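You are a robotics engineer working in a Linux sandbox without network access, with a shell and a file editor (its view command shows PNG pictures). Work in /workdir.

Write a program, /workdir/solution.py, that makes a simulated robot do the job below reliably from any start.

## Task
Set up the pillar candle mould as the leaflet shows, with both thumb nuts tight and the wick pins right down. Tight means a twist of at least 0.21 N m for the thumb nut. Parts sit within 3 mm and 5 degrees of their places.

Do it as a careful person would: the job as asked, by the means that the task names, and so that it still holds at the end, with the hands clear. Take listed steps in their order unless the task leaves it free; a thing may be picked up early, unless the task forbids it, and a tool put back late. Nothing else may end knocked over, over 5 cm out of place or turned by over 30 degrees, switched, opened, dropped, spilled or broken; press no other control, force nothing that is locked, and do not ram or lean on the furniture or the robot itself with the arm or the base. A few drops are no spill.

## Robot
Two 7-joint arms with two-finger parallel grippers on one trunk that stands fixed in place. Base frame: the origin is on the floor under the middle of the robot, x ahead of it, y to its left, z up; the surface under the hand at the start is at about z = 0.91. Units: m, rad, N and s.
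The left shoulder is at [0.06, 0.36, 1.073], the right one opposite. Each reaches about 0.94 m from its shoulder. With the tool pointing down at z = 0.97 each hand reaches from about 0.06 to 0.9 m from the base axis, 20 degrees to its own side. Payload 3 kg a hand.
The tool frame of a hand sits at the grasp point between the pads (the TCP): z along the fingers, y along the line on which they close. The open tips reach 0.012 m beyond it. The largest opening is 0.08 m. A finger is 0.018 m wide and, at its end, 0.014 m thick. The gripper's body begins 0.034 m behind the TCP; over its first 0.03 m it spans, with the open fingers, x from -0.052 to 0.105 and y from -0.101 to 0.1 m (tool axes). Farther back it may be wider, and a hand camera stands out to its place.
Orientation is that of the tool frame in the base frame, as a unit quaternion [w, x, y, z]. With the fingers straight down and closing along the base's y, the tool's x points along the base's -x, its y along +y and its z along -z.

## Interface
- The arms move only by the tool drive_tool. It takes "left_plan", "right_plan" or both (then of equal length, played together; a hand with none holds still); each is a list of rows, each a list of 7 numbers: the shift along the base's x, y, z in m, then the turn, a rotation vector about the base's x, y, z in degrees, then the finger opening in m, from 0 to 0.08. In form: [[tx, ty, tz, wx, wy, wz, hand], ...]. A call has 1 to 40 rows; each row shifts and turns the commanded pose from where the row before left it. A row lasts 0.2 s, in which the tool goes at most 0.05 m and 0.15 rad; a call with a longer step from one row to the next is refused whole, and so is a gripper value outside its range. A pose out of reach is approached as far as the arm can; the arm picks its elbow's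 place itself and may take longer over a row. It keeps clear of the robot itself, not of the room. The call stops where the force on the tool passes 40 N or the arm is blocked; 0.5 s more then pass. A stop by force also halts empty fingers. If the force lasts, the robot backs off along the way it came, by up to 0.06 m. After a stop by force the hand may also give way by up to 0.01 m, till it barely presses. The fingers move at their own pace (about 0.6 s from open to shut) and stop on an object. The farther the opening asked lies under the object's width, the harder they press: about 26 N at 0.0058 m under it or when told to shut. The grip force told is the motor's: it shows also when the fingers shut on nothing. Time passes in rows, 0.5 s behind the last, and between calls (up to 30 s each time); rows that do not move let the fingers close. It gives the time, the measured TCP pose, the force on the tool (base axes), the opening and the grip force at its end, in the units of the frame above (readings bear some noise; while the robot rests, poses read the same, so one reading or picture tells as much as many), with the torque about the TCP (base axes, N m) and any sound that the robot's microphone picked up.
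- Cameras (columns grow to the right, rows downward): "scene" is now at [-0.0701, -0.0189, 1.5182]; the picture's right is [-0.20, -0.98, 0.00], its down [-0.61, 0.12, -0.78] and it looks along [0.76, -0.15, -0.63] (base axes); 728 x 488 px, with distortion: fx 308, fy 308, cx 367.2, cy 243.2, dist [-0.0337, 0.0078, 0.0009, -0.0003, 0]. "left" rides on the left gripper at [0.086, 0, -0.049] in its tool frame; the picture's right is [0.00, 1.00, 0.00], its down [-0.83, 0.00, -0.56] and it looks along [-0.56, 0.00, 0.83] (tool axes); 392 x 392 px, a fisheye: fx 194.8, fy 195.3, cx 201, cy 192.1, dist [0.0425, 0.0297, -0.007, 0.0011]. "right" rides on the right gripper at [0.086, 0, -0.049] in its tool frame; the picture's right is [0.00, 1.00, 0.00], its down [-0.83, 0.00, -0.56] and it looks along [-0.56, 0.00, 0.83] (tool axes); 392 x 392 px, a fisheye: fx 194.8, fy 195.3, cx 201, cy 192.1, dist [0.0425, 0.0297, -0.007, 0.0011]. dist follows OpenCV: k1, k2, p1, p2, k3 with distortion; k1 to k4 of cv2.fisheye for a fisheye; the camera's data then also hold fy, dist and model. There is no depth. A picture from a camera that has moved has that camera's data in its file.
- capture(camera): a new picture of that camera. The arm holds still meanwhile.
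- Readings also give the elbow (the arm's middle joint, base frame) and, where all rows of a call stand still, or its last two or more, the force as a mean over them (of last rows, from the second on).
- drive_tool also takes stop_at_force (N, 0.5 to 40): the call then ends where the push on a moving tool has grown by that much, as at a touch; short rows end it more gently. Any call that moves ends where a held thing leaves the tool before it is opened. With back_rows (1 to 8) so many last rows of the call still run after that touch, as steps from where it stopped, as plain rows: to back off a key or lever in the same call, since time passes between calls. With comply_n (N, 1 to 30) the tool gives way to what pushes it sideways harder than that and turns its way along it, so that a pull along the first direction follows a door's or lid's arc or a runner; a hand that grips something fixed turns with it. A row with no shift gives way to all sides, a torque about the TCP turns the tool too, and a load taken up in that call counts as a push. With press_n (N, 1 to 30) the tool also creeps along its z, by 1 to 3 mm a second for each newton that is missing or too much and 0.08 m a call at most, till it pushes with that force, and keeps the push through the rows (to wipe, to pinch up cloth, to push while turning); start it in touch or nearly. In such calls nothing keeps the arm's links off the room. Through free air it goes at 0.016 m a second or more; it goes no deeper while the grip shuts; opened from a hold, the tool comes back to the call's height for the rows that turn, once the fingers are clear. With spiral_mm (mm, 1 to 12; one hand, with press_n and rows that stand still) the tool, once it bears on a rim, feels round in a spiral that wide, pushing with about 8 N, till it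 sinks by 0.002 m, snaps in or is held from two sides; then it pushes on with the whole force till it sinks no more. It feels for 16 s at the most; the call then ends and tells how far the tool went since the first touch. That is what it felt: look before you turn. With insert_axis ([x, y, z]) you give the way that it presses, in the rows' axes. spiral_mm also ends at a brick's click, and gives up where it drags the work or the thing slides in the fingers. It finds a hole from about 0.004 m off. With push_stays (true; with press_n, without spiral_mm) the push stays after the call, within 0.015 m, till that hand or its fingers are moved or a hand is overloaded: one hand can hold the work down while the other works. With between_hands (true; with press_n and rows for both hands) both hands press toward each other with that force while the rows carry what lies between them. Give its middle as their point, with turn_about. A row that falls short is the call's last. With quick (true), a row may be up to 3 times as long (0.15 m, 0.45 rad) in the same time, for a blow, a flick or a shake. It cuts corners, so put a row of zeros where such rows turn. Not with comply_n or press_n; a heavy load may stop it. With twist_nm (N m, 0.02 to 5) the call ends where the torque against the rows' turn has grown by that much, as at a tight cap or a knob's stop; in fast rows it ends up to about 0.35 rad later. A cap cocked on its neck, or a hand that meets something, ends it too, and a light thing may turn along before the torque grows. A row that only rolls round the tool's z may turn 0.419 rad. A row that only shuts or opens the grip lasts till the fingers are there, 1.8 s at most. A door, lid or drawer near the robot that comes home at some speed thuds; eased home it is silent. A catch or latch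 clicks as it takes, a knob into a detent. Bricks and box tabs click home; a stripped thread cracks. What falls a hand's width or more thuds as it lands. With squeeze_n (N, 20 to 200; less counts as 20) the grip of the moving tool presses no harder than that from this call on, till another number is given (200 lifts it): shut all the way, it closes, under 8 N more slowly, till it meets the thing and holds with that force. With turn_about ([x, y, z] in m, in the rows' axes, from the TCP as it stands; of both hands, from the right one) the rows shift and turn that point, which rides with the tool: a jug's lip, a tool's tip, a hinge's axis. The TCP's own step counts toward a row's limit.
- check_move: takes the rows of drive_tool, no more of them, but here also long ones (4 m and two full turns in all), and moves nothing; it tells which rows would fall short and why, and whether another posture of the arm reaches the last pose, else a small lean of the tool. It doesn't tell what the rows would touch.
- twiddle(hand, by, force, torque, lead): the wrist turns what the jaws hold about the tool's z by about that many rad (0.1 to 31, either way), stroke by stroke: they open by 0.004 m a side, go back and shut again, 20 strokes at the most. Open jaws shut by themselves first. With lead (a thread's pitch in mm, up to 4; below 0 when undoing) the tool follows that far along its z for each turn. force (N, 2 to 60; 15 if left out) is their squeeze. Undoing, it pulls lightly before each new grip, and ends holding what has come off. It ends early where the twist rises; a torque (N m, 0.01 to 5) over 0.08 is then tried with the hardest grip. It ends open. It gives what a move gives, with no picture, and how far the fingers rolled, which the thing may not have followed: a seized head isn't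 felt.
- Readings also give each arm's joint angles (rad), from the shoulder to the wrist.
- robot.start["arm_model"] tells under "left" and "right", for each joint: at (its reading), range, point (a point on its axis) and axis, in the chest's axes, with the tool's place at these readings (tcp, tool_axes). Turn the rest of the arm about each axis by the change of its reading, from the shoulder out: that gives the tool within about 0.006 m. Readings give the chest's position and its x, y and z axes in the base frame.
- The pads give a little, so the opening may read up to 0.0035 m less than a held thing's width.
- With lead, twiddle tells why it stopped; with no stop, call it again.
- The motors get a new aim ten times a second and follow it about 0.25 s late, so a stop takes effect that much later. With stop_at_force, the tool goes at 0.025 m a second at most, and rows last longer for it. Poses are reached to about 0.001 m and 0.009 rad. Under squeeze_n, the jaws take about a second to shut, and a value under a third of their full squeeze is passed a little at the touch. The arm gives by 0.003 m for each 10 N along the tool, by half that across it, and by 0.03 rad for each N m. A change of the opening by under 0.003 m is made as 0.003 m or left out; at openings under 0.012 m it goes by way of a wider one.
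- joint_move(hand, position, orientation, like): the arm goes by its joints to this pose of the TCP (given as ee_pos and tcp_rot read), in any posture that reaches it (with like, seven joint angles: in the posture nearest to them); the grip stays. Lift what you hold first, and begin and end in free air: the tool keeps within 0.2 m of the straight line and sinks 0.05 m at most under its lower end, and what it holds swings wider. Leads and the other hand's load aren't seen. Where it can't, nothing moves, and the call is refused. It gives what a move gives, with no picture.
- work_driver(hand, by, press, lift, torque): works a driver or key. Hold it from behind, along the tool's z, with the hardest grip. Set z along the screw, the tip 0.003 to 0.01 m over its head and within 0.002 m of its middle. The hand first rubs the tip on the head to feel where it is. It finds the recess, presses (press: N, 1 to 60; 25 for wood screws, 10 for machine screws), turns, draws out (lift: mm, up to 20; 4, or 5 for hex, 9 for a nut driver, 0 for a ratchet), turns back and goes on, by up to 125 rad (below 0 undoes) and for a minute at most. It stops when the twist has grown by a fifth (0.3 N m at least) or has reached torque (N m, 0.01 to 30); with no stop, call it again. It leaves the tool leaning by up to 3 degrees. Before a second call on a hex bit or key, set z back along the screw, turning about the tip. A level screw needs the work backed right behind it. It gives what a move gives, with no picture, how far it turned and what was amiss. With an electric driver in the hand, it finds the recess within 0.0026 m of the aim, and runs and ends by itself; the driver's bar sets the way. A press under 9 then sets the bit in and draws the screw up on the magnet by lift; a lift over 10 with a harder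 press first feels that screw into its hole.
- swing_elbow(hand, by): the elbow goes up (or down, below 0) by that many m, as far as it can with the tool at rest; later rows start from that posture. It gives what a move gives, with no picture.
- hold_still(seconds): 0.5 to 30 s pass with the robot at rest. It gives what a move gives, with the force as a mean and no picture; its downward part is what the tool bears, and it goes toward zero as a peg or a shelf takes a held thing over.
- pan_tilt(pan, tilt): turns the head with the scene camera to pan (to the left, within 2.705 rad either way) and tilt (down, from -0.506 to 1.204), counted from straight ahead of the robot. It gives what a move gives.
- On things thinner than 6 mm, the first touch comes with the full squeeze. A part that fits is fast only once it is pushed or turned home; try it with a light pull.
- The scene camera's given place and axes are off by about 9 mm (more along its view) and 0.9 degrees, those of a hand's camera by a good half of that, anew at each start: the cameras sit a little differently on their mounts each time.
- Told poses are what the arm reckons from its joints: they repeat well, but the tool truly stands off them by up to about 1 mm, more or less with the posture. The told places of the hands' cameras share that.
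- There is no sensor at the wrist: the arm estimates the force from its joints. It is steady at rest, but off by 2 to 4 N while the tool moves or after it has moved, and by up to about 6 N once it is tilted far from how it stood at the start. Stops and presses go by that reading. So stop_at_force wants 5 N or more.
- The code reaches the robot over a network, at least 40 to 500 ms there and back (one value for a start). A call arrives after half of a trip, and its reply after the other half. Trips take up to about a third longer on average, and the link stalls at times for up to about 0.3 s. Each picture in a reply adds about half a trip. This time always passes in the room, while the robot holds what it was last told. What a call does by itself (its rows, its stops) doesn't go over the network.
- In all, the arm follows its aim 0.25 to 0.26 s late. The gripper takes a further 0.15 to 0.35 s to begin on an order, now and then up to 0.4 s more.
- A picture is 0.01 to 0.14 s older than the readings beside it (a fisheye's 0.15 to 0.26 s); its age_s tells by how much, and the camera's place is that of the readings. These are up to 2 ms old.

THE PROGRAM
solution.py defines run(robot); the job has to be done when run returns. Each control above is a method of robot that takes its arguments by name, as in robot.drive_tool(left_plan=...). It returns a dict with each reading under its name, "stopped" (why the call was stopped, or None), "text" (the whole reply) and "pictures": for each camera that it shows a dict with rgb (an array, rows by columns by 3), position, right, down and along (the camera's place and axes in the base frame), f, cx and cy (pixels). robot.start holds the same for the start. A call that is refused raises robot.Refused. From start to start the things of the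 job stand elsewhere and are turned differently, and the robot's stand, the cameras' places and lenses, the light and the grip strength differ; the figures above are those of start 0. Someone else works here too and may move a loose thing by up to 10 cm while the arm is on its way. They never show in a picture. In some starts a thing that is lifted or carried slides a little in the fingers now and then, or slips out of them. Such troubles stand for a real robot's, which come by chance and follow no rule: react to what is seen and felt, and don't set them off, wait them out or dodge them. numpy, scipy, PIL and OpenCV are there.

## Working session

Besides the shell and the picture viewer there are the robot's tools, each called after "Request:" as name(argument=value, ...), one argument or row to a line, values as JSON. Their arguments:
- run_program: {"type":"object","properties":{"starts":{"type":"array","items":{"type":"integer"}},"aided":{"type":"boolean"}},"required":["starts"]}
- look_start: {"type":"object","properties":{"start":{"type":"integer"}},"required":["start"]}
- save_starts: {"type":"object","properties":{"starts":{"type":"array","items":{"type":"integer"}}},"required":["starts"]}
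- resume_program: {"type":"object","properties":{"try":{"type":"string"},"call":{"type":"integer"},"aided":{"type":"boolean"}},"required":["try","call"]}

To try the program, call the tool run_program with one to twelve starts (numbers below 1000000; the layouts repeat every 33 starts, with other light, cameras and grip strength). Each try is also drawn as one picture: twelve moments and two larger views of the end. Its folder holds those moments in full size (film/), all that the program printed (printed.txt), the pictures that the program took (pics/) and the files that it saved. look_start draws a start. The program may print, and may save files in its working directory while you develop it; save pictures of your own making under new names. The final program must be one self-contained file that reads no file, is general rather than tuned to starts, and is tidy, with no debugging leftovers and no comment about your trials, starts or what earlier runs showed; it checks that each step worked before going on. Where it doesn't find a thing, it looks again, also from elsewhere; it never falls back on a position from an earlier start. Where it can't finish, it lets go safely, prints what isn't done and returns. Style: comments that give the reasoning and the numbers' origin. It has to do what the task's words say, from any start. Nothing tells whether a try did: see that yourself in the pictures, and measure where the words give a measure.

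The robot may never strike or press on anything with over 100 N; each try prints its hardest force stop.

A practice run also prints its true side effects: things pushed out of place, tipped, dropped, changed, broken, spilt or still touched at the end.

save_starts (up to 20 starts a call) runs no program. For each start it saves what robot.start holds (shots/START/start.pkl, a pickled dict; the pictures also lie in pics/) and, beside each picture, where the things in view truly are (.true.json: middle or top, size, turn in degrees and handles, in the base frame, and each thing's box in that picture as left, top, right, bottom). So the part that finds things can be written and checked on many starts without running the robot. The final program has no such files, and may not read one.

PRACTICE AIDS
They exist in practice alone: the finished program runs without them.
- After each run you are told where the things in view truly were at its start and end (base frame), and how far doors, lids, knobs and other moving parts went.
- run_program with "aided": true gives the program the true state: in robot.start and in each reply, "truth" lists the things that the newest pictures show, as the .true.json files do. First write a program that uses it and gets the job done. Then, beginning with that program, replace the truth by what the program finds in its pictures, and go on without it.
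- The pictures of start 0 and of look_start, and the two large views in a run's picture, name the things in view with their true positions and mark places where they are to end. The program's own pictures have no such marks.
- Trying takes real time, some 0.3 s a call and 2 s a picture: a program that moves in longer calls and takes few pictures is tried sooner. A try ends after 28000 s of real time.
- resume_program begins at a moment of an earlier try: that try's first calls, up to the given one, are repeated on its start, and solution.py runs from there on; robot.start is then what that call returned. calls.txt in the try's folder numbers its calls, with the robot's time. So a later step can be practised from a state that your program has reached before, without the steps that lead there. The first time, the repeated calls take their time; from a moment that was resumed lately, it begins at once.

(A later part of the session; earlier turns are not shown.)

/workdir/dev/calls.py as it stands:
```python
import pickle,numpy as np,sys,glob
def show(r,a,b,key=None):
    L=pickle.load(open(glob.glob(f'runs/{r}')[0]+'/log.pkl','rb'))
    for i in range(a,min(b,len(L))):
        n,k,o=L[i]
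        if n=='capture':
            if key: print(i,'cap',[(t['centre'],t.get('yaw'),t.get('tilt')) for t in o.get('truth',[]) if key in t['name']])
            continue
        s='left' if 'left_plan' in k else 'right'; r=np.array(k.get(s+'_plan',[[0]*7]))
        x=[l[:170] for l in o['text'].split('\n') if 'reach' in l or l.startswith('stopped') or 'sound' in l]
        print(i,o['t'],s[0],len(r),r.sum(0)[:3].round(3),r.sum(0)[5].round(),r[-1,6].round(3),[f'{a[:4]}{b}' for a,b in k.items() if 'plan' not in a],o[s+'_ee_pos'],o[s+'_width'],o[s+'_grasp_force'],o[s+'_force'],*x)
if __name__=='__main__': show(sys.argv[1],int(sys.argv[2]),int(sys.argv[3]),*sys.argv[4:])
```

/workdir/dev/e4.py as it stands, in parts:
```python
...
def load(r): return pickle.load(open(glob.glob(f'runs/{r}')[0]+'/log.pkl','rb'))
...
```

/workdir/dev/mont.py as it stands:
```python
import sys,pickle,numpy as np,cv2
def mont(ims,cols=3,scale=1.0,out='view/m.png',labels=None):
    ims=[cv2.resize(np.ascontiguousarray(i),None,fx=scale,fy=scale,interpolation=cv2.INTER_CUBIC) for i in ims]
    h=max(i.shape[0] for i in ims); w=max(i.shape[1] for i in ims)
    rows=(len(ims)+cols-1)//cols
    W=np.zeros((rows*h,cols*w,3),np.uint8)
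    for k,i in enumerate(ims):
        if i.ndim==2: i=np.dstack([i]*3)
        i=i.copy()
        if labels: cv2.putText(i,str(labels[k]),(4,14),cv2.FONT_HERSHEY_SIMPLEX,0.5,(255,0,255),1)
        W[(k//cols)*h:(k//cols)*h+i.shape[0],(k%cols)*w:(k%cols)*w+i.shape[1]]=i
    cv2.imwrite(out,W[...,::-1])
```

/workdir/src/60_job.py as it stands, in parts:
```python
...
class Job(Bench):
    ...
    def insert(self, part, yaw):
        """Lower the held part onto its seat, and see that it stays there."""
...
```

Request:
run_program(
  starts=[211,212,213,214,215,216,217,218,219,220,221],
)

```text
start 211: the program ran to its end; ended at 1045 s after 593 calls; force stops 0; side effects: none; picture: runs/031_start211/film.png
truly, at the start (base frame, m): mould plate middle [0.649, -0.147, 0.978], turned -92.0 degrees; red silicone cone middle [0.763, -0.065, 0.922], turned 171.0 degrees; narrow mould tube middle [0.746, -0.227, 0.95], turned -138.0 degrees; yellow silicone cone middle [0.742, 0.135, 0.922], turned -57.0 degrees; medium mould tube middle [0.513, 0.101, 0.95], turned -140.0 degrees; blue silicone cone middle [0.545, 0.013, 0.922], turned -1.0 degrees; wide mould tube middle [0.655, 0.133, 0.95], turned 95.0 degrees; clamp bar middle [0.536, -0.154, 0.916], turned -80.0 degrees; wick pin middle [0.736, -0.352, 0.977], turned 7.0 degrees; wick pin middle [0.742, -0.402, 0.977], turned 7.0 degrees; wick pin middle [0.747, -0.444, 0.977], turned 7.0 degrees; thumb nut middle [0.565, -0.311, 0.917], turned -153.0 degrees; thumb nut middle [0.542, -0.513, 0.917], turned 91.0 degrees; pin holder middle [0.741, -0.4, 0.932], turned -83.0 degrees
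truly, at the end (base frame, m): mould plate middle [0.649, -0.147, 0.978], turned -92.0 degrees; red silicone cone middle [0.652, -0.083, 0.934], turned 58.0 degrees; narrow mould tube middle [0.652, -0.083, 0.976], turned 113.0 degrees; yellow silicone cone middle [0.649, -0.147, 0.934], turned 152.0 degrees; medium mould tube middle [0.649, -0.147, 0.976], turned -165.0 degrees; blue silicone cone middle [0.647, -0.211, 0.934], turned 42.0 degrees; wide mould tube middle [0.647, -0.211, 0.976], turned -2.0 degrees; clamp bar middle [0.65, -0.147, 1.022], turned -92.0 degrees; wick pin middle [0.736, -0.352, 0.977], turned 7.0 degrees; wick pin middle [0.742, -0.402, 0.977], turned 7.0 degrees; wick pin middle [0.747, -0.444, 0.977], turned 7.0 degrees; thumb nut middle [0.653, -0.041, 1.043], turned -130.0 degrees; thumb nut middle [0.524, -0.402, 0.917], turned -132.0 degrees; pin holder middle [0.741, -0.4, 0.932], turned -83.0 degrees
truly, parts that move: sink unit cupboard door turns from 0 (shut) to 94 (open) degrees: 0 at the start, 0 to 0 on the way, 0 at the end
Trying again: the narrow cone is not where it was.
Trying again: the bar slipped out of the fingers.
Trying again: the bar slipped out of the fingers.
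Trying again: the plate is not where it was.
Trying again: the plate is not where it was.
Trying again: the plate is not where it was.
Trying again: the nut slipped out of the fingers.
Trying again: the hand did not get where it was sent.
Trying again: the hand did not get where it was sent.
Trying again: the hand did not get where it was sent.
Trying again: the hand did not get where it was sent.
Trying again: the hand did not get where it was sent.
Trying again: the hand did not get where it was sent.
Trying again: the hand did not get where it was sent.
Trying again: the hand did not get where it was sent.
Trying again: the hand did not get where it was sent.
Trying again: the hand did not get where it was sent.
Trying again: the hand did not get where it was sent.
Trying again: the hand did not get where it was sent.
Trying again: the hand did not get where it was sent.
Stopping: too much keeps going wrong.
While withdrawing: the hand did not get where it was sent.
Not done: nut, pin, pin, pin, tightening the nuts

start 212: the program ran to its end; ended at 969 s after 640 calls; force stops 0; side effects: none; picture: runs/031_start212/film.png
truly, at the start (base frame, m): mould plate middle [0.663, -0.217, 0.978], turned -86.0 degrees; red silicone cone middle [0.792, -0.117, 0.922], turned -2.0 degrees; narrow mould tube middle [0.792, -0.289, 0.95], turned -110.0 degrees; yellow silicone cone middle [0.733, -0.005, 0.922], turned 160.0 degrees; medium mould tube middle [0.519, -0.015, 0.95], turned 95.0 degrees; blue silicone cone middle [0.616, 0.024, 0.922], turned 16.0 degrees; wide mould tube middle [0.895, 0.103, 0.95], turned -84.0 degrees; clamp bar middle [0.509, -0.261, 0.916], turned -88.0 degrees; wick pin middle [0.685, -0.418, 0.977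], turned 30.0 degrees; wick pin middle [0.71, -0.461, 0.977], turned 30.0 degrees; wick pin middle [0.731, -0.498, 0.977], turned 30.0 degrees; thumb nut middle [0.601, -0.386, 0.917], turned -119.0 degrees; thumb nut middle [0.574, -0.51, 0.917], turned -8.0 degrees; pin holder middle [0.709, -0.459, 0.932], turned -60.0 degrees
truly, at the end (base frame, m): mould plate middle [0.664, -0.217, 0.978], turned -85.0 degrees; red silicone cone middle [0.659, -0.154, 0.934], turned -172.0 degrees; narrow mould tube middle [0.659, -0.153, 0.976], turned 93.0 degrees; yellow silicone cone middle [0.664, -0.217, 0.934], turned 106.0 degrees; medium mould tube middle [0.664, -0.217, 0.976], turned 71.0 degrees; blue silicone cone middle [0.67, -0.28, 0.934], turned 67.0 degrees; wide mould tube middle [0.67, -0.28, 0.976], turned 7.0 degrees; clamp bar middle [0.665, -0.217, 1.022], turned -85.0 degrees; wick pin middle [0.659, -0.153, 0.987], turned 95.0 degrees; wick pin middle [0.664, -0.217, 0.987], turned 95.0 degrees; wick pin middle [0.67, -0.28, 0.987], turned 95.0 degrees; thumb nut middle [0.655, -0.111, 1.035], turned -77.0 degrees; thumb nut middle [0.673, -0.322, 1.035], turned -10.0 degrees
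truly, parts that move: sink unit cupboard door turns from 0 (shut) to 94 (open) degrees: 0 at the start, 0 to 0 on the way, 0 at the end
Trying again: the wide cone is not where it was.
The nuts hold 0.30 and 0.30 N m.
The mould is set up.

start 213: the program ran to its end; ended at 1795 s after 1019 calls; force stops 0; side effects: none; picture: runs/031_start213/film.png
truly, at the start (base frame, m): mould plate middle [0.682, -0.167, 0.978], turned -90.0 degrees; red silicone cone middle [0.794, -0.215, 0.922], turned -73.0 degrees; narrow mould tube middle [0.726, 0.061, 0.95], turned 49.0 degrees; yellow silicone cone middle [0.817, -0.131, 0.922], turned -25.0 degrees; medium mould tube middle [0.886, 0.125, 0.95], turned -159.0 degrees; blue silicone cone middle [0.55, 0.116, 0.922], turned -113.0 degrees; wide mould tube middle [0.58, 0.005, 0.95], turned 80.0 degrees; clamp bar middle [0.552, -0.198, 0.916], turned -110.0 degrees; wick pin middle [0.691, -0.404, 0.977], turned -25.0 degrees; wick pin middle [0.67, -0.449, 0.977], turned -25.0 degrees; wick pin middle [0.652, -0.487, 0.977], turned -25.0 degrees; thumb nut middle [0.568, -0.377, 0.917], turned 2.0 degrees; thumb nut middle [0.536, -0.475, 0.917], turned 6.0 degrees; pin holder middle [0.671, -0.447, 0.932], turned -115.0 degrees
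truly, at the end (base frame, m): mould plate middle [0.682, -0.167, 0.978], turned -90.0 degrees; red silicone cone middle [0.683, -0.103, 0.934], turned 112.0 degrees; narrow mould tube middle [0.683, -0.103, 0.976], turned 176.0 degrees; yellow silicone cone middle [0.682, -0.168, 0.934], turned 8.0 degrees; medium mould tube middle [0.682, -0.168, 0.976], turned -60.0 degrees; blue silicone cone middle [0.682, -0.231, 0.934], turned -130.0 degrees; wide mould tube middle [0.682, -0.23, 0.976], turned 18.0 degrees; clamp bar middle [0.683, -0.167, 1.022], turned -90.0 degrees; wick pin middle [0.691, -0.404, 0.977], turned -25.0 degrees; wick pin middle [0.67, -0.449, 0.977], turned -25.0 degrees; wick pin middle [0.652, -0.487, 0.977], turned -25.0 degrees; thumb nut middle [0.682, -0.061, 1.043], turned 27.0 degrees; thumb nut middle [0.629, -0.595, 0.92], turned 45.0 degrees; pin holder middle [0.671, -0.447, 0.932], turned -115.0 degrees
truly, parts that move: sink unit cupboard door turns from 0 (shut) to 94 (open) degrees: 0 at the start, 0 to 0 on the way, 0 at the end
Trying again: the wide tube slipped out of the fingers.
Trying again: the nut does not go in.
Trying again: the plate is not where it was.
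Trying again: the plate is not where it was.
Trying again: the plate is not where it was.
Trying again: the plate is not where it was.
Trying again: the nut slipped out of the fingers.
Trying again: the plate is not where it was.
Trying again: the plate is not where it was.
Trying again: the plate is not where it was.
Trying again: the plate is not where it was.
Trying again: the plate is not where it was.
Trying again: the plate is not where it was.
Trying again: the plate is not where it was.
Trying again: the plate is not where it was.
Trying again: the nut slipped out of the fingers.
Trying again: the plate is not where it was.
Trying again: the plate is not where it was.
Trying again: the plate is not where it was.
Trying again: the nut slipped out of the fingers.
Stopping: too much keeps going wrong.
Not done: nut, pin, pin, pin, tightening the nuts

start 214: the program ran to its end; ended at 1024 s after 643 calls; force stops 0; side effects: none; picture: runs/031_start214/film.png
truly, at the start (base frame, m): mould plate middle [0.659, -0.161, 0.978], turned -88.0 degrees; red silicone cone middle [0.886, 0.106, 0.922], turned 123.0 degrees; narrow mould tube middle [0.768, 0.039, 0.95], turned -175.0 degrees; yellow silicone cone middle [0.763, -0.156, 0.922], turned 3.0 degrees; medium mould tube middle [0.583, 0.052, 0.95], turned -86.0 degrees; blue silicone cone middle [0.674, 0.043, 0.922], turned 71.0 degrees; wide mould tube middle [0.606, 0.141, 0.95], turned 63.0 degrees; clamp bar middle [0.538, -0.111, 0.916], turned -70.0 degrees; wick pin middle [0.745, -0.36, 0.977], turned 12.0 degrees; wick pin middle [0.755, -0.409, 0.977], turned 12.0 degrees; wick pin middle [0.764, -0.45, 0.977], turned 12.0 degrees; thumb nut middle [0.545, -0.292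, 0.917], turned 16.0 degrees; thumb nut middle [0.686, -0.519, 0.917], turned 9.0 degrees; pin holder middle [0.755, -0.407, 0.932], turned -78.0 degrees
truly, at the end (base frame, m): mould plate middle [0.657, -0.159, 0.978], turned -87.0 degrees; red silicone cone middle [0.653, -0.095, 0.934], turned -15.0 degrees; narrow mould tube middle [0.653, -0.095, 0.976], turned -63.0 degrees; yellow silicone cone middle [0.657, -0.159, 0.934], turned 7.0 degrees; medium mould tube middle [0.657, -0.159, 0.976], turned -105.0 degrees; blue silicone cone middle [0.661, -0.223, 0.934], turned -13.0 degrees; wide mould tube middle [0.662, -0.223, 0.976], turned 11.0 degrees; clamp bar middle [0.658, -0.159, 1.022], turned -87.0 degrees; wick pin middle [0.654, -0.095, 0.987], turned 94.0 degrees; wick pin middle [0.658, -0.159, 0.987], turned 93.0 degrees; wick pin middle [0.662, -0.223, 0.987], turned 94.0 degrees; thumb nut middle [0.651, -0.054, 1.035], turned 36.0 degrees; thumb nut middle [0.663, -0.265, 1.035], turned 27.0 degrees
truly, parts that move: sink unit cupboard door turns from 0 (shut) to 94 (open) degrees: 0 at the start, 0 to 0 on the way, 0 at the end
The nuts hold 0.39 and 0.38 N m.
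The mould is set up.

start 215: the program ran to its end; ended at 1269 s after 800 calls; force stops 0; side effects: none; picture: runs/031_start215/film.png
truly, at the start (base frame, m): mould plate middle [0.665, -0.144, 0.978], turned -77.0 degrees; red silicone cone middle [0.776, 0.04, 0.922], turned 85.0 degrees; narrow mould tube middle [0.56, 0.141, 0.95], turned -29.0 degrees; yellow silicone cone middle [0.812, -0.104, 0.922], turned 87.0 degrees; medium mould tube middle [0.66, 0.14, 0.95], turned -32.0 degrees; blue silicone cone middle [0.578, 0.041, 0.922], turned -88.0 degrees; wide mould tube middle [0.654, 0.04, 0.95], turned 90.0 degrees; clamp bar middle [0.546, -0.139, 0.916], turned -99.0 degrees; wick pin middle [0.725, -0.335, 0.977], turned 23.0 degrees; wick pin middle [0.745, -0.381, 0.977], turned 23.0 degrees; wick pin middle [0.761, -0.42, 0.977], turned 23.0 degrees; thumb nut middle [0.558, -0.312, 0.917], turned -88.0 degrees; thumb nut middle [0.571, -0.521, 0.917], turned -145.0 degrees; pin holder middle [0.744, -0.379, 0.932], turned -67.0 degrees
truly, at the end (base frame, m): mould plate middle [0.664, -0.145, 0.978], turned -78.0 degrees; red silicone cone middle [0.651, -0.082, 0.934], turned -160.0 degrees; narrow mould tube middle [0.651, -0.082, 0.976], turned -158.0 degrees; yellow silicone cone middle [0.664, -0.145, 0.934], turned 127.0 degrees; medium mould tube middle [0.664, -0.145, 0.976], turned -144.0 degrees; blue silicone cone middle [0.677, -0.207, 0.934], turned 145.0 degrees; wide mould tube middle [0.677, -0.208, 0.976], turned 97.0 degrees; clamp bar middle [0.664, -0.145, 1.022], turned -79.0 degrees; wick pin middle [0.651, -0.082, 0.987], turned 102.0 degrees; wick pin middle [0.677, -0.207,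 0.987], turned 102.0 degrees; wick pin middle [0.665, -0.145, 0.987], turned 101.0 degrees; thumb nut middle [0.685, -0.249, 1.035], turned -96.0 degrees; thumb nut middle [0.642, -0.041, 1.035], turned -91.0 degrees
truly, parts that move: sink unit cupboard door turns from 0 (shut) to 94 (open) degrees: 0 at the start, 0 to 0 on the way, 0 at the end
Trying again: the wide cone slipped out of the fingers.
Trying again: the medium tube is not where it was.
The nuts hold 0.37 and 0.41 N m.
The mould is set up.

start 216: the program ran to its end; ended at 1213 s after 752 calls; force stops 0; side effects: none; picture: runs/031_start216/film.png
truly, at the start (base frame, m): mould plate middle [0.728, -0.175, 0.978], turned -90.0 degrees; red silicone cone middle [0.83, -0.085, 0.922], turned 82.0 degrees; narrow mould tube middle [0.853, 0.058, 0.95], turned -13.0 degrees; yellow silicone cone middle [0.819, -0.243, 0.922], turned 105.0 degrees; medium mould tube middle [0.63, 0.142, 0.95], turned 39.0 degrees; blue silicone cone middle [0.66, 0.045, 0.922], turned -34.0 degrees; wide mould tube middle [0.724, 0.139, 0.95], turned -19.0 degrees; clamp bar middle [0.633, -0.144, 0.916], turned 95.0 degrees; wick pin middle [0.818, -0.366, 0.977], turned -32.0 degrees; wick pin middle [0.791, -0.408, 0.977], turned -32.0 degrees; wick pin middle [0.769, -0.444, 0.977], turned -32.0 degrees; thumb nut middle [0.58, -0.233, 0.917], turned -96.0 degrees; thumb nut middle [0.626, -0.4, 0.917], turned 73.0 degrees; pin holder middle [0.792, -0.407, 0.932], turned -122.0 degrees
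truly, at the end (base frame, m): mould plate middle [0.728, -0.177, 0.978], turned -90.0 degrees; red silicone cone middle [0.728, -0.112, 0.934], turned -158.0 degrees; narrow mould tube middle [0.728, -0.112, 0.976], turned -28.0 degrees; yellow silicone cone middle [0.729, -0.177, 0.934], turned 154.0 degrees; medium mould tube middle [0.729, -0.177, 0.976], turned -13.0 degrees; blue silicone cone middle [0.728, -0.241, 0.934], turned -53.0 degrees; wide mould tube middle [0.729, -0.241, 0.976], turned 174.0 degrees; clamp bar middle [0.729, -0.176, 1.022], turned 90.0 degrees; wick pin middle [0.729, -0.24, 0.987], turned -90.0 degrees; wick pin middle [0.729, -0.113, 0.987], turned 91.0 degrees; wick pin middle [0.729, -0.177, 0.987], turned -90.0 degrees; thumb nut middle [0.729, -0.283, 1.035], turned -113.0 degrees; thumb nut middle [0.728, -0.071, 1.035], turned 101.0 degrees
truly, parts that move: sink unit cupboard door turns from 0 (shut) to 94 (open) degrees: 0 at the start, 0 to 0 on the way, 0 at the end
Trying again: the narrow cone slipped out of the fingers.
Trying again: the narrow cone slipped out of the fingers.
Trying again: the medium cone is not where it was.
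Trying again: the medium tube does not go in.
The nuts hold 0.41 and 0.32 N m.
The mould is set up.

start 217: the program ran to its end; ended at 1650 s after 967 calls; force stops 0; side effects: none; picture: runs/031_start217/film.png
truly, at the start (base frame, m): mould plate middle [0.652, -0.177, 0.978], turned -95.0 degrees; red silicone cone middle [0.768, -0.206, 0.922], turned 6.0 degrees; narrow mould tube middle [0.7, 0.103, 0.95], turned 166.0 degrees; yellow silicone cone middle [0.792, 0.048, 0.922], turned -174.0 degrees; medium mould tube middle [0.61, 0.147, 0.95], turned -144.0 degrees; blue silicone cone middle [0.512, 0.037, 0.922], turned -96.0 degrees; wide mould tube middle [0.82, 0.147, 0.95], turned 120.0 degrees; clamp bar middle [0.556, -0.184, 0.916], turned -84.0 degrees; wick pin middle [0.752, -0.365, 0.977], turned -40.0 degrees; wick pin middle [0.72, -0.403, 0.977], turned -40.0 degrees; wick pin middle [0.693, -0.436, 0.977], turned -40.0 degrees; thumb nut middle [0.59, -0.379, 0.917], turned -25.0 degrees; thumb nut middle [0.562, -0.487, 0.917], turned 139.0 degrees; pin holder middle [0.721, -0.402, 0.932], turned -130.0 degrees
truly, at the end (base frame, m): mould plate middle [0.651, -0.177, 0.978], turned -95.0 degrees; red silicone cone middle [0.657, -0.113, 0.934], turned -92.0 degrees; narrow mould tube middle [0.657, -0.113, 0.976], turned -78.0 degrees; yellow silicone cone middle [0.651, -0.177, 0.934], turned 49.0 degrees; medium mould tube middle [0.651, -0.177, 0.976], turned 154.0 degrees; blue silicone cone middle [0.646, -0.241, 0.934], turned -130.0 degrees; wide mould tube middle [0.645, -0.241, 0.976], turned -172.0 degrees; clamp bar middle [0.651, -0.176, 1.022], turned -95.0 degrees; wick pin middle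 [0.752, -0.365, 0.977], turned -40.0 degrees; wick pin middle [0.72, -0.403, 0.977], turned -40.0 degrees; wick pin middle [0.693, -0.436, 0.977], turned -40.0 degrees; thumb nut middle [0.661, -0.071, 1.043], turned 24.0 degrees; thumb nut middle [0.563, -0.483, 0.917], turned 137.0 degrees
truly, parts that move: sink unit cupboard door turns from 0 (shut) to 94 (open) degrees: 0 at the start, 0 to 0 on the way, 0 at the end
Trying again: the plate is not where it was.
Trying again: the plate is not where it was.
Trying again: the plate is not where it was.
Trying again: the plate is not where it was.
Trying again: the plate is not where it was.
Trying again: the plate is not where it was.
Trying again: the plate is not where it was.
Trying again: the plate is not where it was.
Trying again: the plate is not where it was.
Trying again: the plate is not where it was.
Trying again: the plate is not where it was.
Trying again: the plate is not where it was.
Trying again: the plate is not where it was.
Trying again: the plate is not where it was.
Trying again: the plate is not where it was.
Trying again: the plate is not where it was.
Trying again: the plate is not where it was.
Trying again: the plate is not where it was.
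Trying again: the plate is not where it was.
Trying again: the plate is not where it was.
Stopping: too much keeps going wrong.
Not done: nut, pin, pin, pin, tightening the nuts

start 218: the program ran to its end; ended at 1263 s after 655 calls; force stops 0; side effects: none; picture: runs/031_start218/film.png
truly, at the start (base frame, m): mould plate middle [0.685, -0.175, 0.978], turned -87.0 degrees; red silicone cone middle [0.73, -0.362, 0.922], turned -86.0 degrees; narrow mould tube middle [0.783, -0.213, 0.95], turned 127.0 degrees; yellow silicone cone middle [0.863, 0.039, 0.922], turned 69.0 degrees; medium mould tube middle [0.528, 0.064, 0.95], turned -4.0 degrees; blue silicone cone middle [0.521, -0.033, 0.922], turned -54.0 degrees; wide mould tube middle [0.672, 0.046, 0.95], turned 47.0 degrees; clamp bar middle [0.553, -0.216, 0.916], turned 103.0 degrees; wick pin middle [0.781, -0.444, 0.977], turned -27.0 degrees; wick pin middle [0.758, -0.488, 0.977], turned -27.0 degrees; wick pin middle [0.739, -0.526, 0.977], turned -27.0 degrees; thumb nut middle [0.636, -0.482, 0.917], turned 27.0 degrees; thumb nut middle [0.61, -0.417, 0.917], turned 58.0 degrees; pin holder middle [0.759, -0.486, 0.932], turned -117.0 degrees
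truly, at the end (base frame, m): mould plate middle [0.688, -0.176, 0.978], turned -86.0 degrees; red silicone cone middle [0.683, -0.112, 0.934], turned 133.0 degrees; narrow mould tube middle [0.683, -0.112, 0.976], turned -82.0 degrees; yellow silicone cone middle [0.688, -0.176, 0.934], turned -13.0 degrees; medium mould tube middle [0.688, -0.176, 0.976], turned -45.0 degrees; blue silicone cone middle [0.692, -0.24, 0.934], turned -53.0 degrees; wide mould tube middle [0.693, -0.24, 0.976], turned 21.0 degrees; clamp bar middle [0.688, -0.176, 1.022], turned 94.0 degrees; wick pin middle [0.684, -0.112, 0.987], turned -86.0 degrees; wick pin middle [0.688, -0.176, 0.987], turned -87.0 degrees; wick pin middle [0.693, -0.24, 0.987], turned 94.0 degrees; thumb nut middle [0.695, -0.282, 1.035], turned 13.0 degrees; thumb nut middle [0.681, -0.07, 1.035], turned 83.0 degrees
truly, parts that move: sink unit cupboard door turns from 0 (shut) to 94 (open) degrees: 0 at the start, 0 to 0 on the way, 0 at the end
Trying again: the medium cone is not where it was.
The nuts hold 0.61 and 0.55 N m.
The mould is set up.

start 219: the program ran to its end; ended at 1171 s after 649 calls; force stops 0; side effects: none; picture: runs/031_start219/film.png
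truly, at the start (base frame, m): mould plate middle [0.699, -0.248, 0.978], turned -93.0 degrees; red silicone cone middle [0.741, -0.045, 0.922], turned 82.0 degrees; narrow mould tube middle [0.825, -0.023, 0.95], turned -161.0 degrees; yellow silicone cone middle [0.797, -0.357, 0.922], turned 5.0 degrees; medium mould tube middle [0.703, 0.045, 0.95], turned 80.0 degrees; blue silicone cone middle [0.806, -0.122, 0.922], turned 85.0 degrees; wide mould tube middle [0.812, 0.084, 0.95], turned -23.0 degrees; clamp bar middle [0.581, -0.206, 0.916], turned -78.0 degrees; wick pin middle [0.757, -0.456, 0.977], turned 15.0 degrees; wick pin middle [0.77, -0.504, 0.977], turned 15.0 degrees; wick pin middle [0.781, -0.545, 0.977], turned 15.0 degrees; thumb nut middle [0.675, -0.42, 0.917], turned -110.0 degrees; thumb nut middle [0.609, -0.568, 0.917], turned 176.0 degrees; pin holder middle [0.77, -0.502, 0.932], turned -75.0 degrees
truly, at the end (base frame, m): mould plate middle [0.694, -0.249, 0.978], turned -91.0 degrees; red silicone cone middle [0.695, -0.186, 0.934], turned 87.0 degrees; narrow mould tube middle [0.695, -0.186, 0.976], turned -44.0 degrees; yellow silicone cone middle [0.694, -0.25, 0.934], turned 15.0 degrees; medium mould tube middle [0.694, -0.249, 0.976], turned 6.0 degrees; blue silicone cone middle [0.693, -0.314, 0.934], turned -63.0 degrees; wide mould tube middle [0.693, -0.314, 0.976], turned 172.0 degrees; clamp bar middle [0.695, -0.25, 1.022], turned -92.0 degrees; wick pin middle [0.696, -0.186, 0.987], turned 88.0 degrees; wick pin middle [0.694, -0.25, 0.987], turned 88.0 degrees; wick pin middle [0.693, -0.314, 0.987], turned 89.0 degrees; thumb nut middle [0.697, -0.143, 1.035], turned 19.0 degrees; thumb nut middle [0.692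, -0.355, 1.035], turned -179.0 degrees
truly, parts that move: sink unit cupboard door turns from 0 (shut) to 94 (open) degrees: 0 at the start, 0 to 0 on the way, 0 at the end
Trying again: the narrow cone is not where it was.
The nuts hold 0.52 and 0.51 N m.
The mould is set up.

start 220: the program ran to its end; ended at 1865 s after 1172 calls; force stops 0; side effects: none; picture: runs/031_start220/film.png
truly, at the start (base frame, m): mould plate middle [0.649, -0.191, 0.978], turned 89.0 degrees; red silicone cone middle [0.652, -0.003, 0.922], turned 138.0 degrees; narrow mould tube middle [0.839, 0.112, 0.95], turned 108.0 degrees; yellow silicone cone middle [0.778, -0.169, 0.922], turned -177.0 degrees; medium mould tube middle [0.53, 0.0, 0.95], turned -43.0 degrees; blue silicone cone middle [0.791, -0.074, 0.922], turned 56.0 degrees; wide mould tube middle [0.727, 0.1, 0.95], turned -132.0 degrees; clamp bar middle [0.532, -0.213, 0.916], turned -106.0 degrees; wick pin middle [0.694, -0.41, 0.977], turned 25.0 degrees; wick pin middle [0.715, -0.455, 0.977], turned 25.0 degrees; wick pin middle [0.733, -0.493, 0.977], turned 25.0 degrees; thumb nut middle [0.566, -0.397, 0.917], turned 26.0 degrees; thumb nut middle [0.541, -0.548, 0.917], turned -86.0 degrees; pin holder middle [0.714, -0.453, 0.932], turned -65.0 degrees
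truly, at the end (base frame, m): mould plate middle [0.649, -0.192, 0.978], turned 89.0 degrees; red silicone cone middle [0.647, -0.256, 0.934], turned 132.0 degrees; narrow mould tube middle [0.647, -0.256, 0.976], turned -160.0 degrees; yellow silicone cone middle [0.649, -0.192, 0.934], turned 132.0 degrees; medium mould tube middle [0.649, -0.193, 0.976], turned -64.0 degrees; blue silicone cone middle [0.651, -0.129, 0.934], turned -148.0 degrees; wide mould tube middle [0.651, -0.129, 0.976], turned -34.0 degrees; clamp bar middle [0.649, -0.192, 1.022], turned 88.0 degrees; wick pin middle [0.647, -0.256, 0.987], turned 79.0 degrees; wick pin middle [0.649, -0.192, 0.987], turned 88.0 degrees; wick pin middle [0.65, -0.128, 0.987], turned -80.0 degrees; thumb nut middle [0.646, -0.298, 1.035], turned 35.0 degrees; thumb nut middle [0.652, -0.086, 1.035], turned -46.0 degrees
truly, parts that move: sink unit cupboard door turns from 0 (shut) to 94 (open) degrees: 0 at the start, 0 to 0 on the way, 0 at the end
The nuts hold 0.25 and 0.28 N m.
Trying again: the pin does not go in.
The mould is set up.

start 221: the program ran to its end; ended at 1030 s after 615 calls; force stops 0; side effects: none; picture: runs/031_start221/film.png
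truly, at the start (base frame, m): mould plate middle [0.678, -0.175, 0.978], turned -90.0 degrees; red silicone cone middle [0.573, 0.074, 0.922], turned -160.0 degrees; narrow mould tube middle [0.653, 0.083, 0.95], turned -159.0 degrees; yellow silicone cone middle [0.874, 0.087, 0.922], turned 2.0 degrees; medium mould tube middle [0.794, 0.09, 0.95], turned -8.0 degrees; blue silicone cone middle [0.744, 0.002, 0.922], turned 31.0 degrees; wide mould tube middle [0.771, -0.145, 0.95], turned 82.0 degrees; clamp bar middle [0.54, -0.511, 0.916], turned 89.0 degrees; wick pin middle [0.698, -0.391, 0.977], turned 22.0 degrees; wick pin middle [0.717, -0.437, 0.977], turned 22.0 degrees; wick pin middle [0.732, -0.476, 0.977], turned 22.0 degrees; thumb nut middle [0.555, -0.221, 0.917], turned -77.0 degrees; thumb nut middle [0.597, -0.482, 0.917], turned -51.0 degrees; pin holder middle [0.716, -0.435, 0.932], turned -68.0 degrees
truly, at the end (base frame, m): mould plate middle [0.677, -0.175, 0.978], turned -90.0 degrees; red silicone cone middle [0.677, -0.11, 0.934], turned 6.0 degrees; narrow mould tube middle [0.677, -0.11, 0.976], turned 44.0 degrees; yellow silicone cone middle [0.677, -0.174, 0.934], turned 1.0 degrees; medium mould tube middle [0.677, -0.174, 0.976], turned 48.0 degrees; blue silicone cone middle [0.678, -0.239, 0.934], turned -93.0 degrees; wide mould tube middle [0.678, -0.239, 0.976], turned -11.0 degrees; clamp bar middle [0.678, -0.175, 1.022], turned -90.0 degrees; wick pin middle [0.677, -0.175, 0.987], turned 90.0 degrees; wick pin middle [0.677, -0.111, 0.987], turned 91.0 degrees; wick pin middle [0.678, -0.239, 0.987], turned 90.0 degrees; thumb nut middle [0.676, -0.069, 1.035], turned -78.0 degrees; thumb nut middle [0.678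, -0.281, 1.035], turned -40.0 degrees
truly, parts that move: sink unit cupboard door turns from 0 (shut) to 94 (open) degrees: 0 at the start, 0 to 0 on the way, 0 at the end
The nuts hold 0.55 and 0.45 N m.
The mould is set up.
```

```bash
cd /workdir; show(){ echo "== $1"; grep -m1 -B$3 -A$4 "$2" runs/031_start$1/notes.txt | cut -c1-130; }; show 217 "plate is not" 7 3; show 213 "nut does not" 7 16 | grep -v stop; show 211 "plate is not" 5 1; grep -A6 -m1 -B4 "did not get" runs/031_start211/notes.txt | cut -c1-150; python3 - <<'EOF'
import pickle,sys,re
sys.path.insert(0,'dev')
from mont import mont
ims=[];lab=[]
for r in ('031_start217','031_start213','031_start211'):
    log=pickle.load(open(f'runs/{r}/log.pkl','rb'))
    i=[int(l.split()[1][1:]) for l in open(f'runs/{r}/notes.txt') if 'plate is not' in l][0]
    ims.append(log[i][2]['pictures']['right']['rgb']); lab.append(f'{r[-3:]} {i}')
mont(ims,3,1.0,labels=lab)
EOF
```

```text
== 217
 502.5 #304 sight nut [0.2717,0.3112] 1 78
 509.3 #309 grip nut right 0.01 [30.792,0.,0.] 0.0286
 509.3 #310 hold [0.5961,0.3349,14.7974] 1 34
 515.3 #314 held nut [-0.1114,0.0067,-0.] 1 34 0.0286
 515.3 #314 stack [0.1909,-0.3522] -0.1985 0.4737 190
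 517.8 #316 stack [-0.1424,0.5434] 0.1782 0.3922 172
 517.8 #316 stack [-18.6825,-0.1431] 10.11 0.2581 217
 517.8 #316 MISHAP the plate is not where it was
 528.4 #321 stop stopped in row 4 (right hand): the force on the tool changed 
 528.4 #321 set down nut [0.5628,-0.486,0.91] 0 4.531e-08
 532.0 #324 sight nut [-1.235,-0.2342] 1 58
== 213
 631.4 #378 insert nut [1.8871,-0.6624] short 11.4 [1.8868,-0.3442]
 633.6 #381 stack [0.0664,-0.1536] 0.03047 0.7589 365
 637.2 #383 insert nut [1.3247,3.7743] short 11.3 [1.0768,3.9091]
 639.6 #386 stack [-0.3483,-0.01] -0.03351 0.7589 365
 646.8 #391 insert nut [-1.3247,-3.7743] short 11.4 [-1.6369,-3.7806]
 647.6 #392 MISHAP the nut does not go in
 658.9 #397 set down nut [0.5691,-0.3766,0.91] 0 -9.995e-05
 662.6 #400 sight nut [-1.04,-0.471] 1 57
 683.0 #409 find stack 0.6618 [0.4971,1.1765,0.] 0.1243
 689.0 #411 sight nut [0.3352,0.0898] 1 62
 692.6 #414 sight nut [0.2532,0.2678] 1 74
 699.8 #419 grip nut right 0.01 [19.0417,0.,0.] 0.0287
 699.8 #420 hold [-0.2356,0.3645,15.2038] 1 33
 706.8 #424 held nut [-0.0496,-0.0026,0.] 1 33 0.0287
 706.8 #424 stack [-0.3115,-0.4171] -0.1019 0.7349 347
 709.4 #426 stack [0.0194,-0.1443] 0.07997 0.6547 391
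 719.0 #432 insert nut [0.,0.] short 0.4969 [-0.325,1.088]
 722.9 #435 stack [-0.236,0.4087] 0.1535 0.7176 386
 722.9 #435 PLACED nut 0.0273 0.8983 59
 728.4 #437 sight nut [-0.0103,0.4975] 1 63
 731.8 #440 sight nut [0.4793,0.4057] 1 74
== 211
 676.0 #399 hold [0.1451,0.4198,15.4969] 1 38
 682.2 #403 held nut [-0.0225,-0.026,-0.] 1 38 0.0292
 682.2 #403 stack [-0.3762,-1.1413] -0.3286 0.5281 231
 684.7 #405 stack [0.0779,0.2443] 0.03546 0.3827 196
 684.7 #405 stack [0.1161,0.1043] 0.0275 0.3788 198
 684.7 #405 MISHAP the plate is not where it was
 695.3 #410 stop stopped in row 3 (right hand): the force on the tool changed 
1025.8 #575 stop None REACH
1027.2 #576 stop None REACH
1027.2 #576 set down nut [0.5312,-0.4,0.919] 20 0.005279
1034.1 #580 stop None REACH
1034.1 #580 MISHAP the hand did not get where it was sent
1035.0 #581 stop None REACH
1035.0 #581 MISHAP the hand did not get where it was sent
1035.8 #582 stop None REACH
1035.8 #582 MISHAP the hand did not get where it was sent
1036.6 #583 stop None REACH
1036.6 #583 MISHAP the hand did not get where it was sent
```

View /workdir/view/m.png

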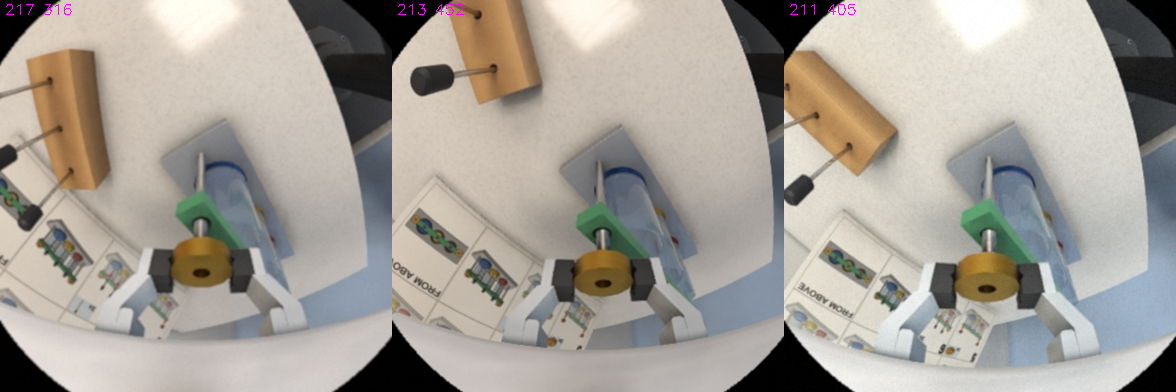

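```bash
cd /workdir && cat dev/e4.py | head -40; grep -B22 -m1 "nut does not" runs/031_start213/notes.txt | grep -v " stop " | cut -c1-110 | head -3;  grep -B32 -m1 "nut does not" runs/031_start213/notes.txt | grep  "hold\|held\|grip\|insert" | cut -c1-110; grep "grip\|set down\|FERRY\|REACH\|identify\|closer" runs/031_start211/notes.txt | tail -32 | head -18 | cut -c1-170
```

```text
# offline: survey from a log's first captures, whatever the moves between them
import sys; A=sys.argv[1:]; sys.argv=sys.argv[:1]
exec(open('dev/e1.py').read()); exec(open('src/50_plan.py').read()); exec(open('src/60_job.py').read())
def load(r): return pickle.load(open(glob.glob(f'runs/{r}')[0]+'/log.pkl','rb'))
def view_at(L,i,b):
    side=L[i][1]['camera']; o=next(L[k][2] for k in range(i,-1,-1) if L[k][0]!='capture')
    return View(L[i][2]['pictures'][side],o[side+'_ee_pos'],o[side+'_width'],b.arms[side].mount)
def surveyed(r):
    L=load(r); F=type('R',(),{'start':L[0][2]}); j=Job(F)
    end=int([l for l in open(glob.glob(f'runs/{r}')[0]+'/notes.txt') if 'mounts' in l][0].split()[1][1:])
    caps=[i for i in range(end+1) if L[i][0]=='capture']
    j.tour=lambda arm,poses:[view_at(L,caps.pop(0),j) for _ in poses if caps]
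    j.look_round=lambda *a:[view_at(L,i,j) for i in caps]
    j.arms['left'].go=lambda *a,**k:None
    j.survey(); return j,L
if __name__=='__main__':
  for r in A:
    NOTES.clear(); t0=time.time(); j,L=surveyed(r); T=truths(L[:30]); E={}
    for t in j.scene: E.setdefault(t.kind,[]).append(err(t,T)[1:])
    print(r,f'{time.time()-t0:.0f}s',' '.join(f"{k}:{max(np.linalg.norm(e) for e,_ in v):.1f}" for k,v in E.items()),[n for n in NOTES if 'pin' in n])
 585.6 #339 insert nut [0.,0.] short 11.2 [0.641,-0.159]
 587.8 #342 stack [0.0613,-0.3542] 0.01223 0.75 368
 595.2 #347 insert nut [0.6624,1.8871] short 9.299 [-0.0977,1.7951]
 568.8 #327 grip nut right 0.01 [19.033,0.,0.] 0.0287
 568.8 #328 hold [-0.2246,0.2931,14.9028] 1 35
 575.8 #332 held nut [-0.0429,-0.003,0.] 1 35 0.0287
 585.6 #339 insert nut [0.,0.] short 11.2 [0.641,-0.159]
 595.2 #347 insert nut [0.6624,1.8871] short 9.299 [-0.0977,1.7951]
 604.6 #355 insert nut [-0.6624,-1.8871] short 11.3 [-1.1872,-2.0677]
 612.8 #362 insert nut [0.,0.] short 11.3 [0.1322,-0.676]
 622.1 #370 insert nut [-1.8871,0.6624] short 10.5 [-1.2019,0.9423]
 631.4 #378 insert nut [1.8871,-0.6624] short 11.4 [1.8868,-0.3442]
 637.2 #383 insert nut [1.3247,3.7743] short 11.3 [1.0768,3.9091]
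 646.8 #391 insert nut [-1.3247,-3.7743] short 11.4 [-1.6369,-3.7806]
 753.2 #443 set down nut [0.5416,-0.5127,0.91] 0 0.0003
 788.0 #461 grip nut right 0.01 [27.3581,0.,0.] 0.0292
 807.3 #473 set down nut [0.542,-0.5117,0.91] 0 -9.995e-05
 846.9 #495 grip nut right 0.01 [27.4206,0.,0.] 0.0293
 867.4 #506 identify nut 0.93/106t180* 0.78/110t0 0.39/123t90 0.37/125t90
 899.0 #518 identify nut 0.99/243t180* 0.40/249t0 0.40/249t0 0.53/11t0
 899.0 #518 closer nut 0.9877 243 [0.5512,-0.5427,0.9155] 180
 899.0 #518 FERRY nut right [0.5512,-0.5427,0.9263,24.6007,45.,0.] 0.002914 to [0.5351,-0.4,0.9289] 110 0
 919.2 #528 grip nut right 0.002914 [24.6007,45.,0.] 0.0286
 932.7 #535 set down nut [0.5351,-0.4,0.9289] 110 0.000289
 957.1 #546 identify nut 0.83/128t90* 0.53/126t90 0.41/108t0 0.40/108t0
 988.7 #558 identify nut 0.80/266t90* 0.65/259t90 0.24/228t0 0.20/229t0
 988.7 #558 closer nut 0.7985 263 [0.5392,-0.3999,0.9247] 90
 988.7 #558 FERRY nut right [0.5392,-0.3999,0.9262,180.2363,-25.,0.] 0.002196 to [0.5312,-0.4,0.919] 20 180
1012.9 #569 grip nut right 0.002196 [177.399,-25.,0.] 0.0286
1025.8 #575 stop None REACH
1027.2 #576 stop None REACH
1027.2 #576 set down nut [0.5312,-0.4,0.919] 20 0.005279
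```

```bash
cd /workdir && python3 dev/calls.py 031_start211 569 582 | cut -c1-420; python3 - <<'EOF'
import pickle
L=pickle.load(open('/workdir/runs/031_start211/log.pkl','rb'))
for i in (569,573,575,576,578,580,581,590): 
    o=L[i][2]; print(i,o.get('right_joint angles'),o.get('right_elbow'),o.get('right_tcp_rot'))
print([l for l in L[580][2]['text'].split('\n') if 'reach' in l])
print([j['range'] for j in L[0][2]['arm_model']['right']['joints']] if 'joints' in L[0][2]['arm_model']['right'] else L[0][2]['arm_model']['right'].keys())
EOF
```

```text
569 1012.9 r 3 [0. 0. 0.] 0.0 0.0 ['sque30'] [0.5382, -0.3999, 0.9265] 0.0286 28.7 [2.7, -1.0, 0.9]
571 1014.1 r 2 [0.   0.   0.02] 0.0 0.0 [] [0.5391, -0.4, 0.947] 0.0286 28.7 [1.6, -0.1, 0.7]
572 1016.2 r 7 [0.    0.    0.145] 0.0 0.0 [] [0.5382, -0.3998, 1.0917] 0.0286 28.9 [1.3, -0.6, 0.6]
573 1020.8 r 20 [-0.013 -0.001 -0.134] 3.0 0.0 [] [0.5253, -0.4009, 0.958] 0.0286 29.0 [0.2, -1.8, 0.9]
574 1024.8 r 7 [ 0.001  0.001 -0.022] -0.0 0.0 ['stop7'] [0.5269, -0.4004, 0.9372] 0.0286 28.8 [0.6, -1.2, 1.3]
575 1025.8 r 7 [ 0.     0.    -0.007] 0.0 0.0 ['stop5'] [0.5269, -0.4003, 0.936] 0.0286 29.3 [0.9, -1.2, 1.3] right hand out of reach, approached as far as the arm can: row 2 (row 2: joint 6 at its end (1 is at the shoulder); short by 0.003 m and 0.017 rad)
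576 1027.2 r 7 [-0.001  0.    -0.007] -0.0 0.0 ['stop5'] [0.5269, -0.4002, 0.9329] 0.0286 29.0 [0.9, -1.2, 0.9] right hand out of reach, approached as far as the arm can: row 4 (row 4: joint 6 at its end (1 is at the shoulder); short by 0.003 m and 0.017 rad)
577 1028.8 r 3 [0. 0. 0.] 0.0 0.04 [] [0.5269, -0.4002, 0.9329] 0.0406 0.1 [0.8, -1.1, 1.5]
578 1030.9 r 7 [0.   0.   0.05] 0.0 0.04 [] [0.5269, -0.3999, 0.9826] 0.0406 0.1 [-0.4, -1.9, 0.3]
579 1032.7 r 6 [0.    0.    0.103] 0.0 0.04 [] [0.5264, -0.4001, 1.0858] 0.0406 0.0 [0.0, -1.0, 1.1]
580 1034.1 r 8 [0.    0.    0.044] -5.0 0.08 [] [0.5268, -0.3996, 1.1023] 0.0796 0.0 [-0.1, -0.5, 1.2] right hand out of reach, approached as far as the arm can: row 2 (row 2: joint 5, 6 at its end (1 is at the shoulder); short by 0.006 m and 0.052 rad)
581 1035.0 r 7 [0.    0.    0.028] -3.0 0.08 [] [0.5268, -0.3995, 1.1024] 0.0796 0.0 [0.0, -0.5, 1.2] right hand out of reach, approached as far as the arm can: row 1 (row 1: joint 5, 6 at its end (1 is at the shoulder); short by 0.01 m and 0.087 rad)
569 [-0.126, 0.239, 0.049, 2.105, -0.024, 1.232, -3.157] [0.2139, -0.3752, 1.3609] [-0.005, 0.976, -0.023, -0.216]
573 [0.417, -0.01, -0.613, 2.88, -0.276, -0.525, -3.046] [0.1379, -0.377, 1.3901] [-0.001, 0.923, 0.002, 0.384]
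575 [-1.171, 0.145, 1.052, 2.875, -0.002, -0.578, -3.32] [0.16, -0.4122, 1.3801] [-0.001, 0.925, 0.002, 0.381]
576 [-1.155, 0.157, 1.04, 2.871, 0.016, -0.574, -3.335] [0.1621, -0.4139, 1.3791] [-0.002, 0.926, 0.001, 0.377]
578 [-1.229, -0.161, 0.915, 2.819, -0.766, -0.468, -2.574] [0.121, -0.3371, 1.3928] [-0.002, 0.926, 0.001, 0.377]
580 [-0.646, -0.161, 0.445, 2.128, -2.843, -0.574, -0.354] [0.1, -0.3449, 1.3968] [0.002, 0.954, -0.017, 0.3]
581 [-0.646, -0.161, 0.445, 2.128, -2.845, -0.574, -0.353] [0.1, -0.3449, 1.3968] [0.003, 0.954, -0.016, 0.3]
590 [-0.681, -0.164, 0.487, 2.131, -2.862, -0.572, -0.319] [0.0999, -0.343, 1.3971] [0.007, 0.955, -0.022, 0.296]
['right hand out of reach, approached as far as the arm can: row 2 (row 2: joint 5, 6 at its end (1 is at the shoulder); short by 0.006 m and 0.052 rad)']
dict_keys(['at', 'range', 'point', 'axis', 'slides', 'tcp', 'tool_axes'])
```

```bash
cd /workdir && for r in runs/03[01]_*; do echo -n "${r: -3}: "; grep " insert " $r/notes.txt | awk '{n=$4; if ($5=="cone"||$5=="tube") n=$5; printf "%s%s ", (n==p? "" : "|" substr(n,1,1) " "), int($(NF-1)+0.5); p=n}' | cut -c1-170; echo; done | grep -v '^$'; grep " wind \|pin" runs/031_start220/notes.txt | grep -v "insert\|sight\|identify" | cut -c1-150
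```

```text
200: |c 0 0 0 |t 0 0 0 |b 30 31 30 30 31 30 30 30 0 |n 0 0 |p 0 0 0 
201: |c 0 0 0 |t 0 0 0 |b 1 |n 1 0 |p 0 0 0 
202: |c 0 0 0 |t 0 0 0 |b 0 |n 14 15 3 14 14 14 12 14 3 3 12 11 0 |p 0 0 0 
203: |c 4 0 0 0 |t 0 0 0 |b 0 |n 0 11 9 0 |p 0 0 0 
204: |c 0 0 1 |t 0 0 0 |b 0 |n 0 0 |p 0 0 0 
205: |c 0 0 0 |t 1 0 0 |b 0 |n 1 0 |p 0 0 0 
206: |c 0 0 0 |t 0 0 0 |b 0 |n 0 0 |p 0 0 0 
207: |c 0 0 0 |t 0 0 0 |b 2 2 |n 0 0 |p 0 0 0 
208: |c 0 0 0 |t 0 0 0 |b 0 |n 1 1 |p 0 0 0 
209: |c 0 0 0 |t 0 0 0 |b 0 |n 0 1 |p 0 0 0 
210: |c 0 0 0 |t 0 0 0 |b 2 2 |n 0 10 10 0 |p 0 0 0 
211: |c 0 0 0 |t 0 0 0 |b 29 0 |n 1 
212: |c 0 0 0 |t 0 0 0 |b 0 |n 0 0 |p 0 0 0 
213: |c 0 0 0 |t 0 0 0 |b 0 |n 11 9 11 11 11 11 11 11 0 
214: |c 0 0 0 |t 0 0 0 |b 1 |n 9 1 0 |p 0 0 0 
215: |c 0 0 3 3 |t 0 0 0 |b 0 |n 1 0 |p 0 0 1 
216: |c 0 0 |t 0 0 0 |b 3 3 |n 0 0 |p 0 0 0 
217: |c 0 0 0 |t 0 0 0 |b 0 |n 1 9 
218: |c 0 0 0 |t 0 0 0 |b 0 |n 0 0 |p 0 0 0 
219: |c 0 0 0 |t 0 0 0 |b 0 |n 0 11 0 |p 0 0 0 
220: |c 0 0 0 |t 0 0 0 |b 0 |n 15 4 4 0 |p 0 0 10 10 10 10 10 10 10 11 10 10 10 10 10 10 10 10 10 9 10 10 10 10 10 10 10 1 
221: |c 0 0 0 |t 0 0 0 |b 0 |n 1 0 |p 0 0 0 
 718.8 #479 wind 1 20 None 0/15 2/15 -0/15 6/15 2/15 -1/15 -0/15 3/15 -2/15 2/15 2/15 -2/15 2/15 3/15 -6/15
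 743.0 #501 wind 1 20 280 0/15 -10/15 -9/15 -9/15 -14/15 -12/15 -23/15 -13/15 -13/15 -17/15 -18/15 -19/15 -0/15 -12/8 -3/12
 777.0 #525 wind 0 20 None 0/15 -9/15 -12/15 -11/15 -9/15 2/15 -7/15 -15/15 -7/15 -6/15 -8/15 -5/15 -8/15 -11/8 -9/8
 803.7 #547 wind 0 20 None 0/15 -9/15 3/15 -7/15 4/15 2/15 0/15 -2/15 5/15 -7/8 2/8 -3/8 -2/8 -1/8 1/8
 816.7 #557 wind 0 20 40 0/15 8/8 -3/15
 839.8 #580 wind 0 45 28 0/15 1/15 2/15 -5/15 -12/12 -2/8 21/8 19/12 16/15 5/15 6/15 -6/12 -2/8 18/8 26/12 20/15
 861.7 #599 wind 1 45 8 0/8 20/8 0/12 2/15 6/15 -5/15 -9/12 -16/8 6/8 16/8 -4/12
 887.6 #623 wind 0 45 28 0/15 12/15 6/15 3/15 10/12 -3/8 33/8 11/12 21/15 14/15 8/15 -1/12 -8/8 24/8 26/12 20/15
 909.6 #642 wind 1 45 8 0/8 26/8 17/12 26/15 11/15 4/15 12/12 -6/8 27/8 29/8 22/12
 925.9 #653 grip pin right 0.006978 [25.2344,10.,0.] 0.0133
 932.6 #658 held pin [-1.2501,-1.1151,-0.] 0.6667 10 0.0133
 948.5 #667 PLACED pin 0.3743 0.8919 37
 961.5 #677 grip pin right 0.003353 [25.2344,10.,0.] 0.0133
 968.0 #682 held pin [-0.1213,0.4666,-0.] 0.6667 11 0.0133
 986.4 #693 PLACED pin -0.5093 0.8919 37
 999.4 #703 grip pin right 0.01 [25.2344,10.,0.] 0.0133
1006.2 #708 held pin [10.0503,-0.044,-0.] 0.7222 18 0.0126
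1786.9 #1128 MISHAP the pin does not go in
1797.6 #1133 set down pin [0.7318,-0.4904,0.916] 0 0.01
1832.3 #1154 grip pin right 0.01 [24.8498,10.,0.] 0.0133
1840.3 #1159 held pin [0.892,0.0221,0.] 0.7333 11 0.0133
1860.1 #1171 PLACED pin -0.5548 1 38
```

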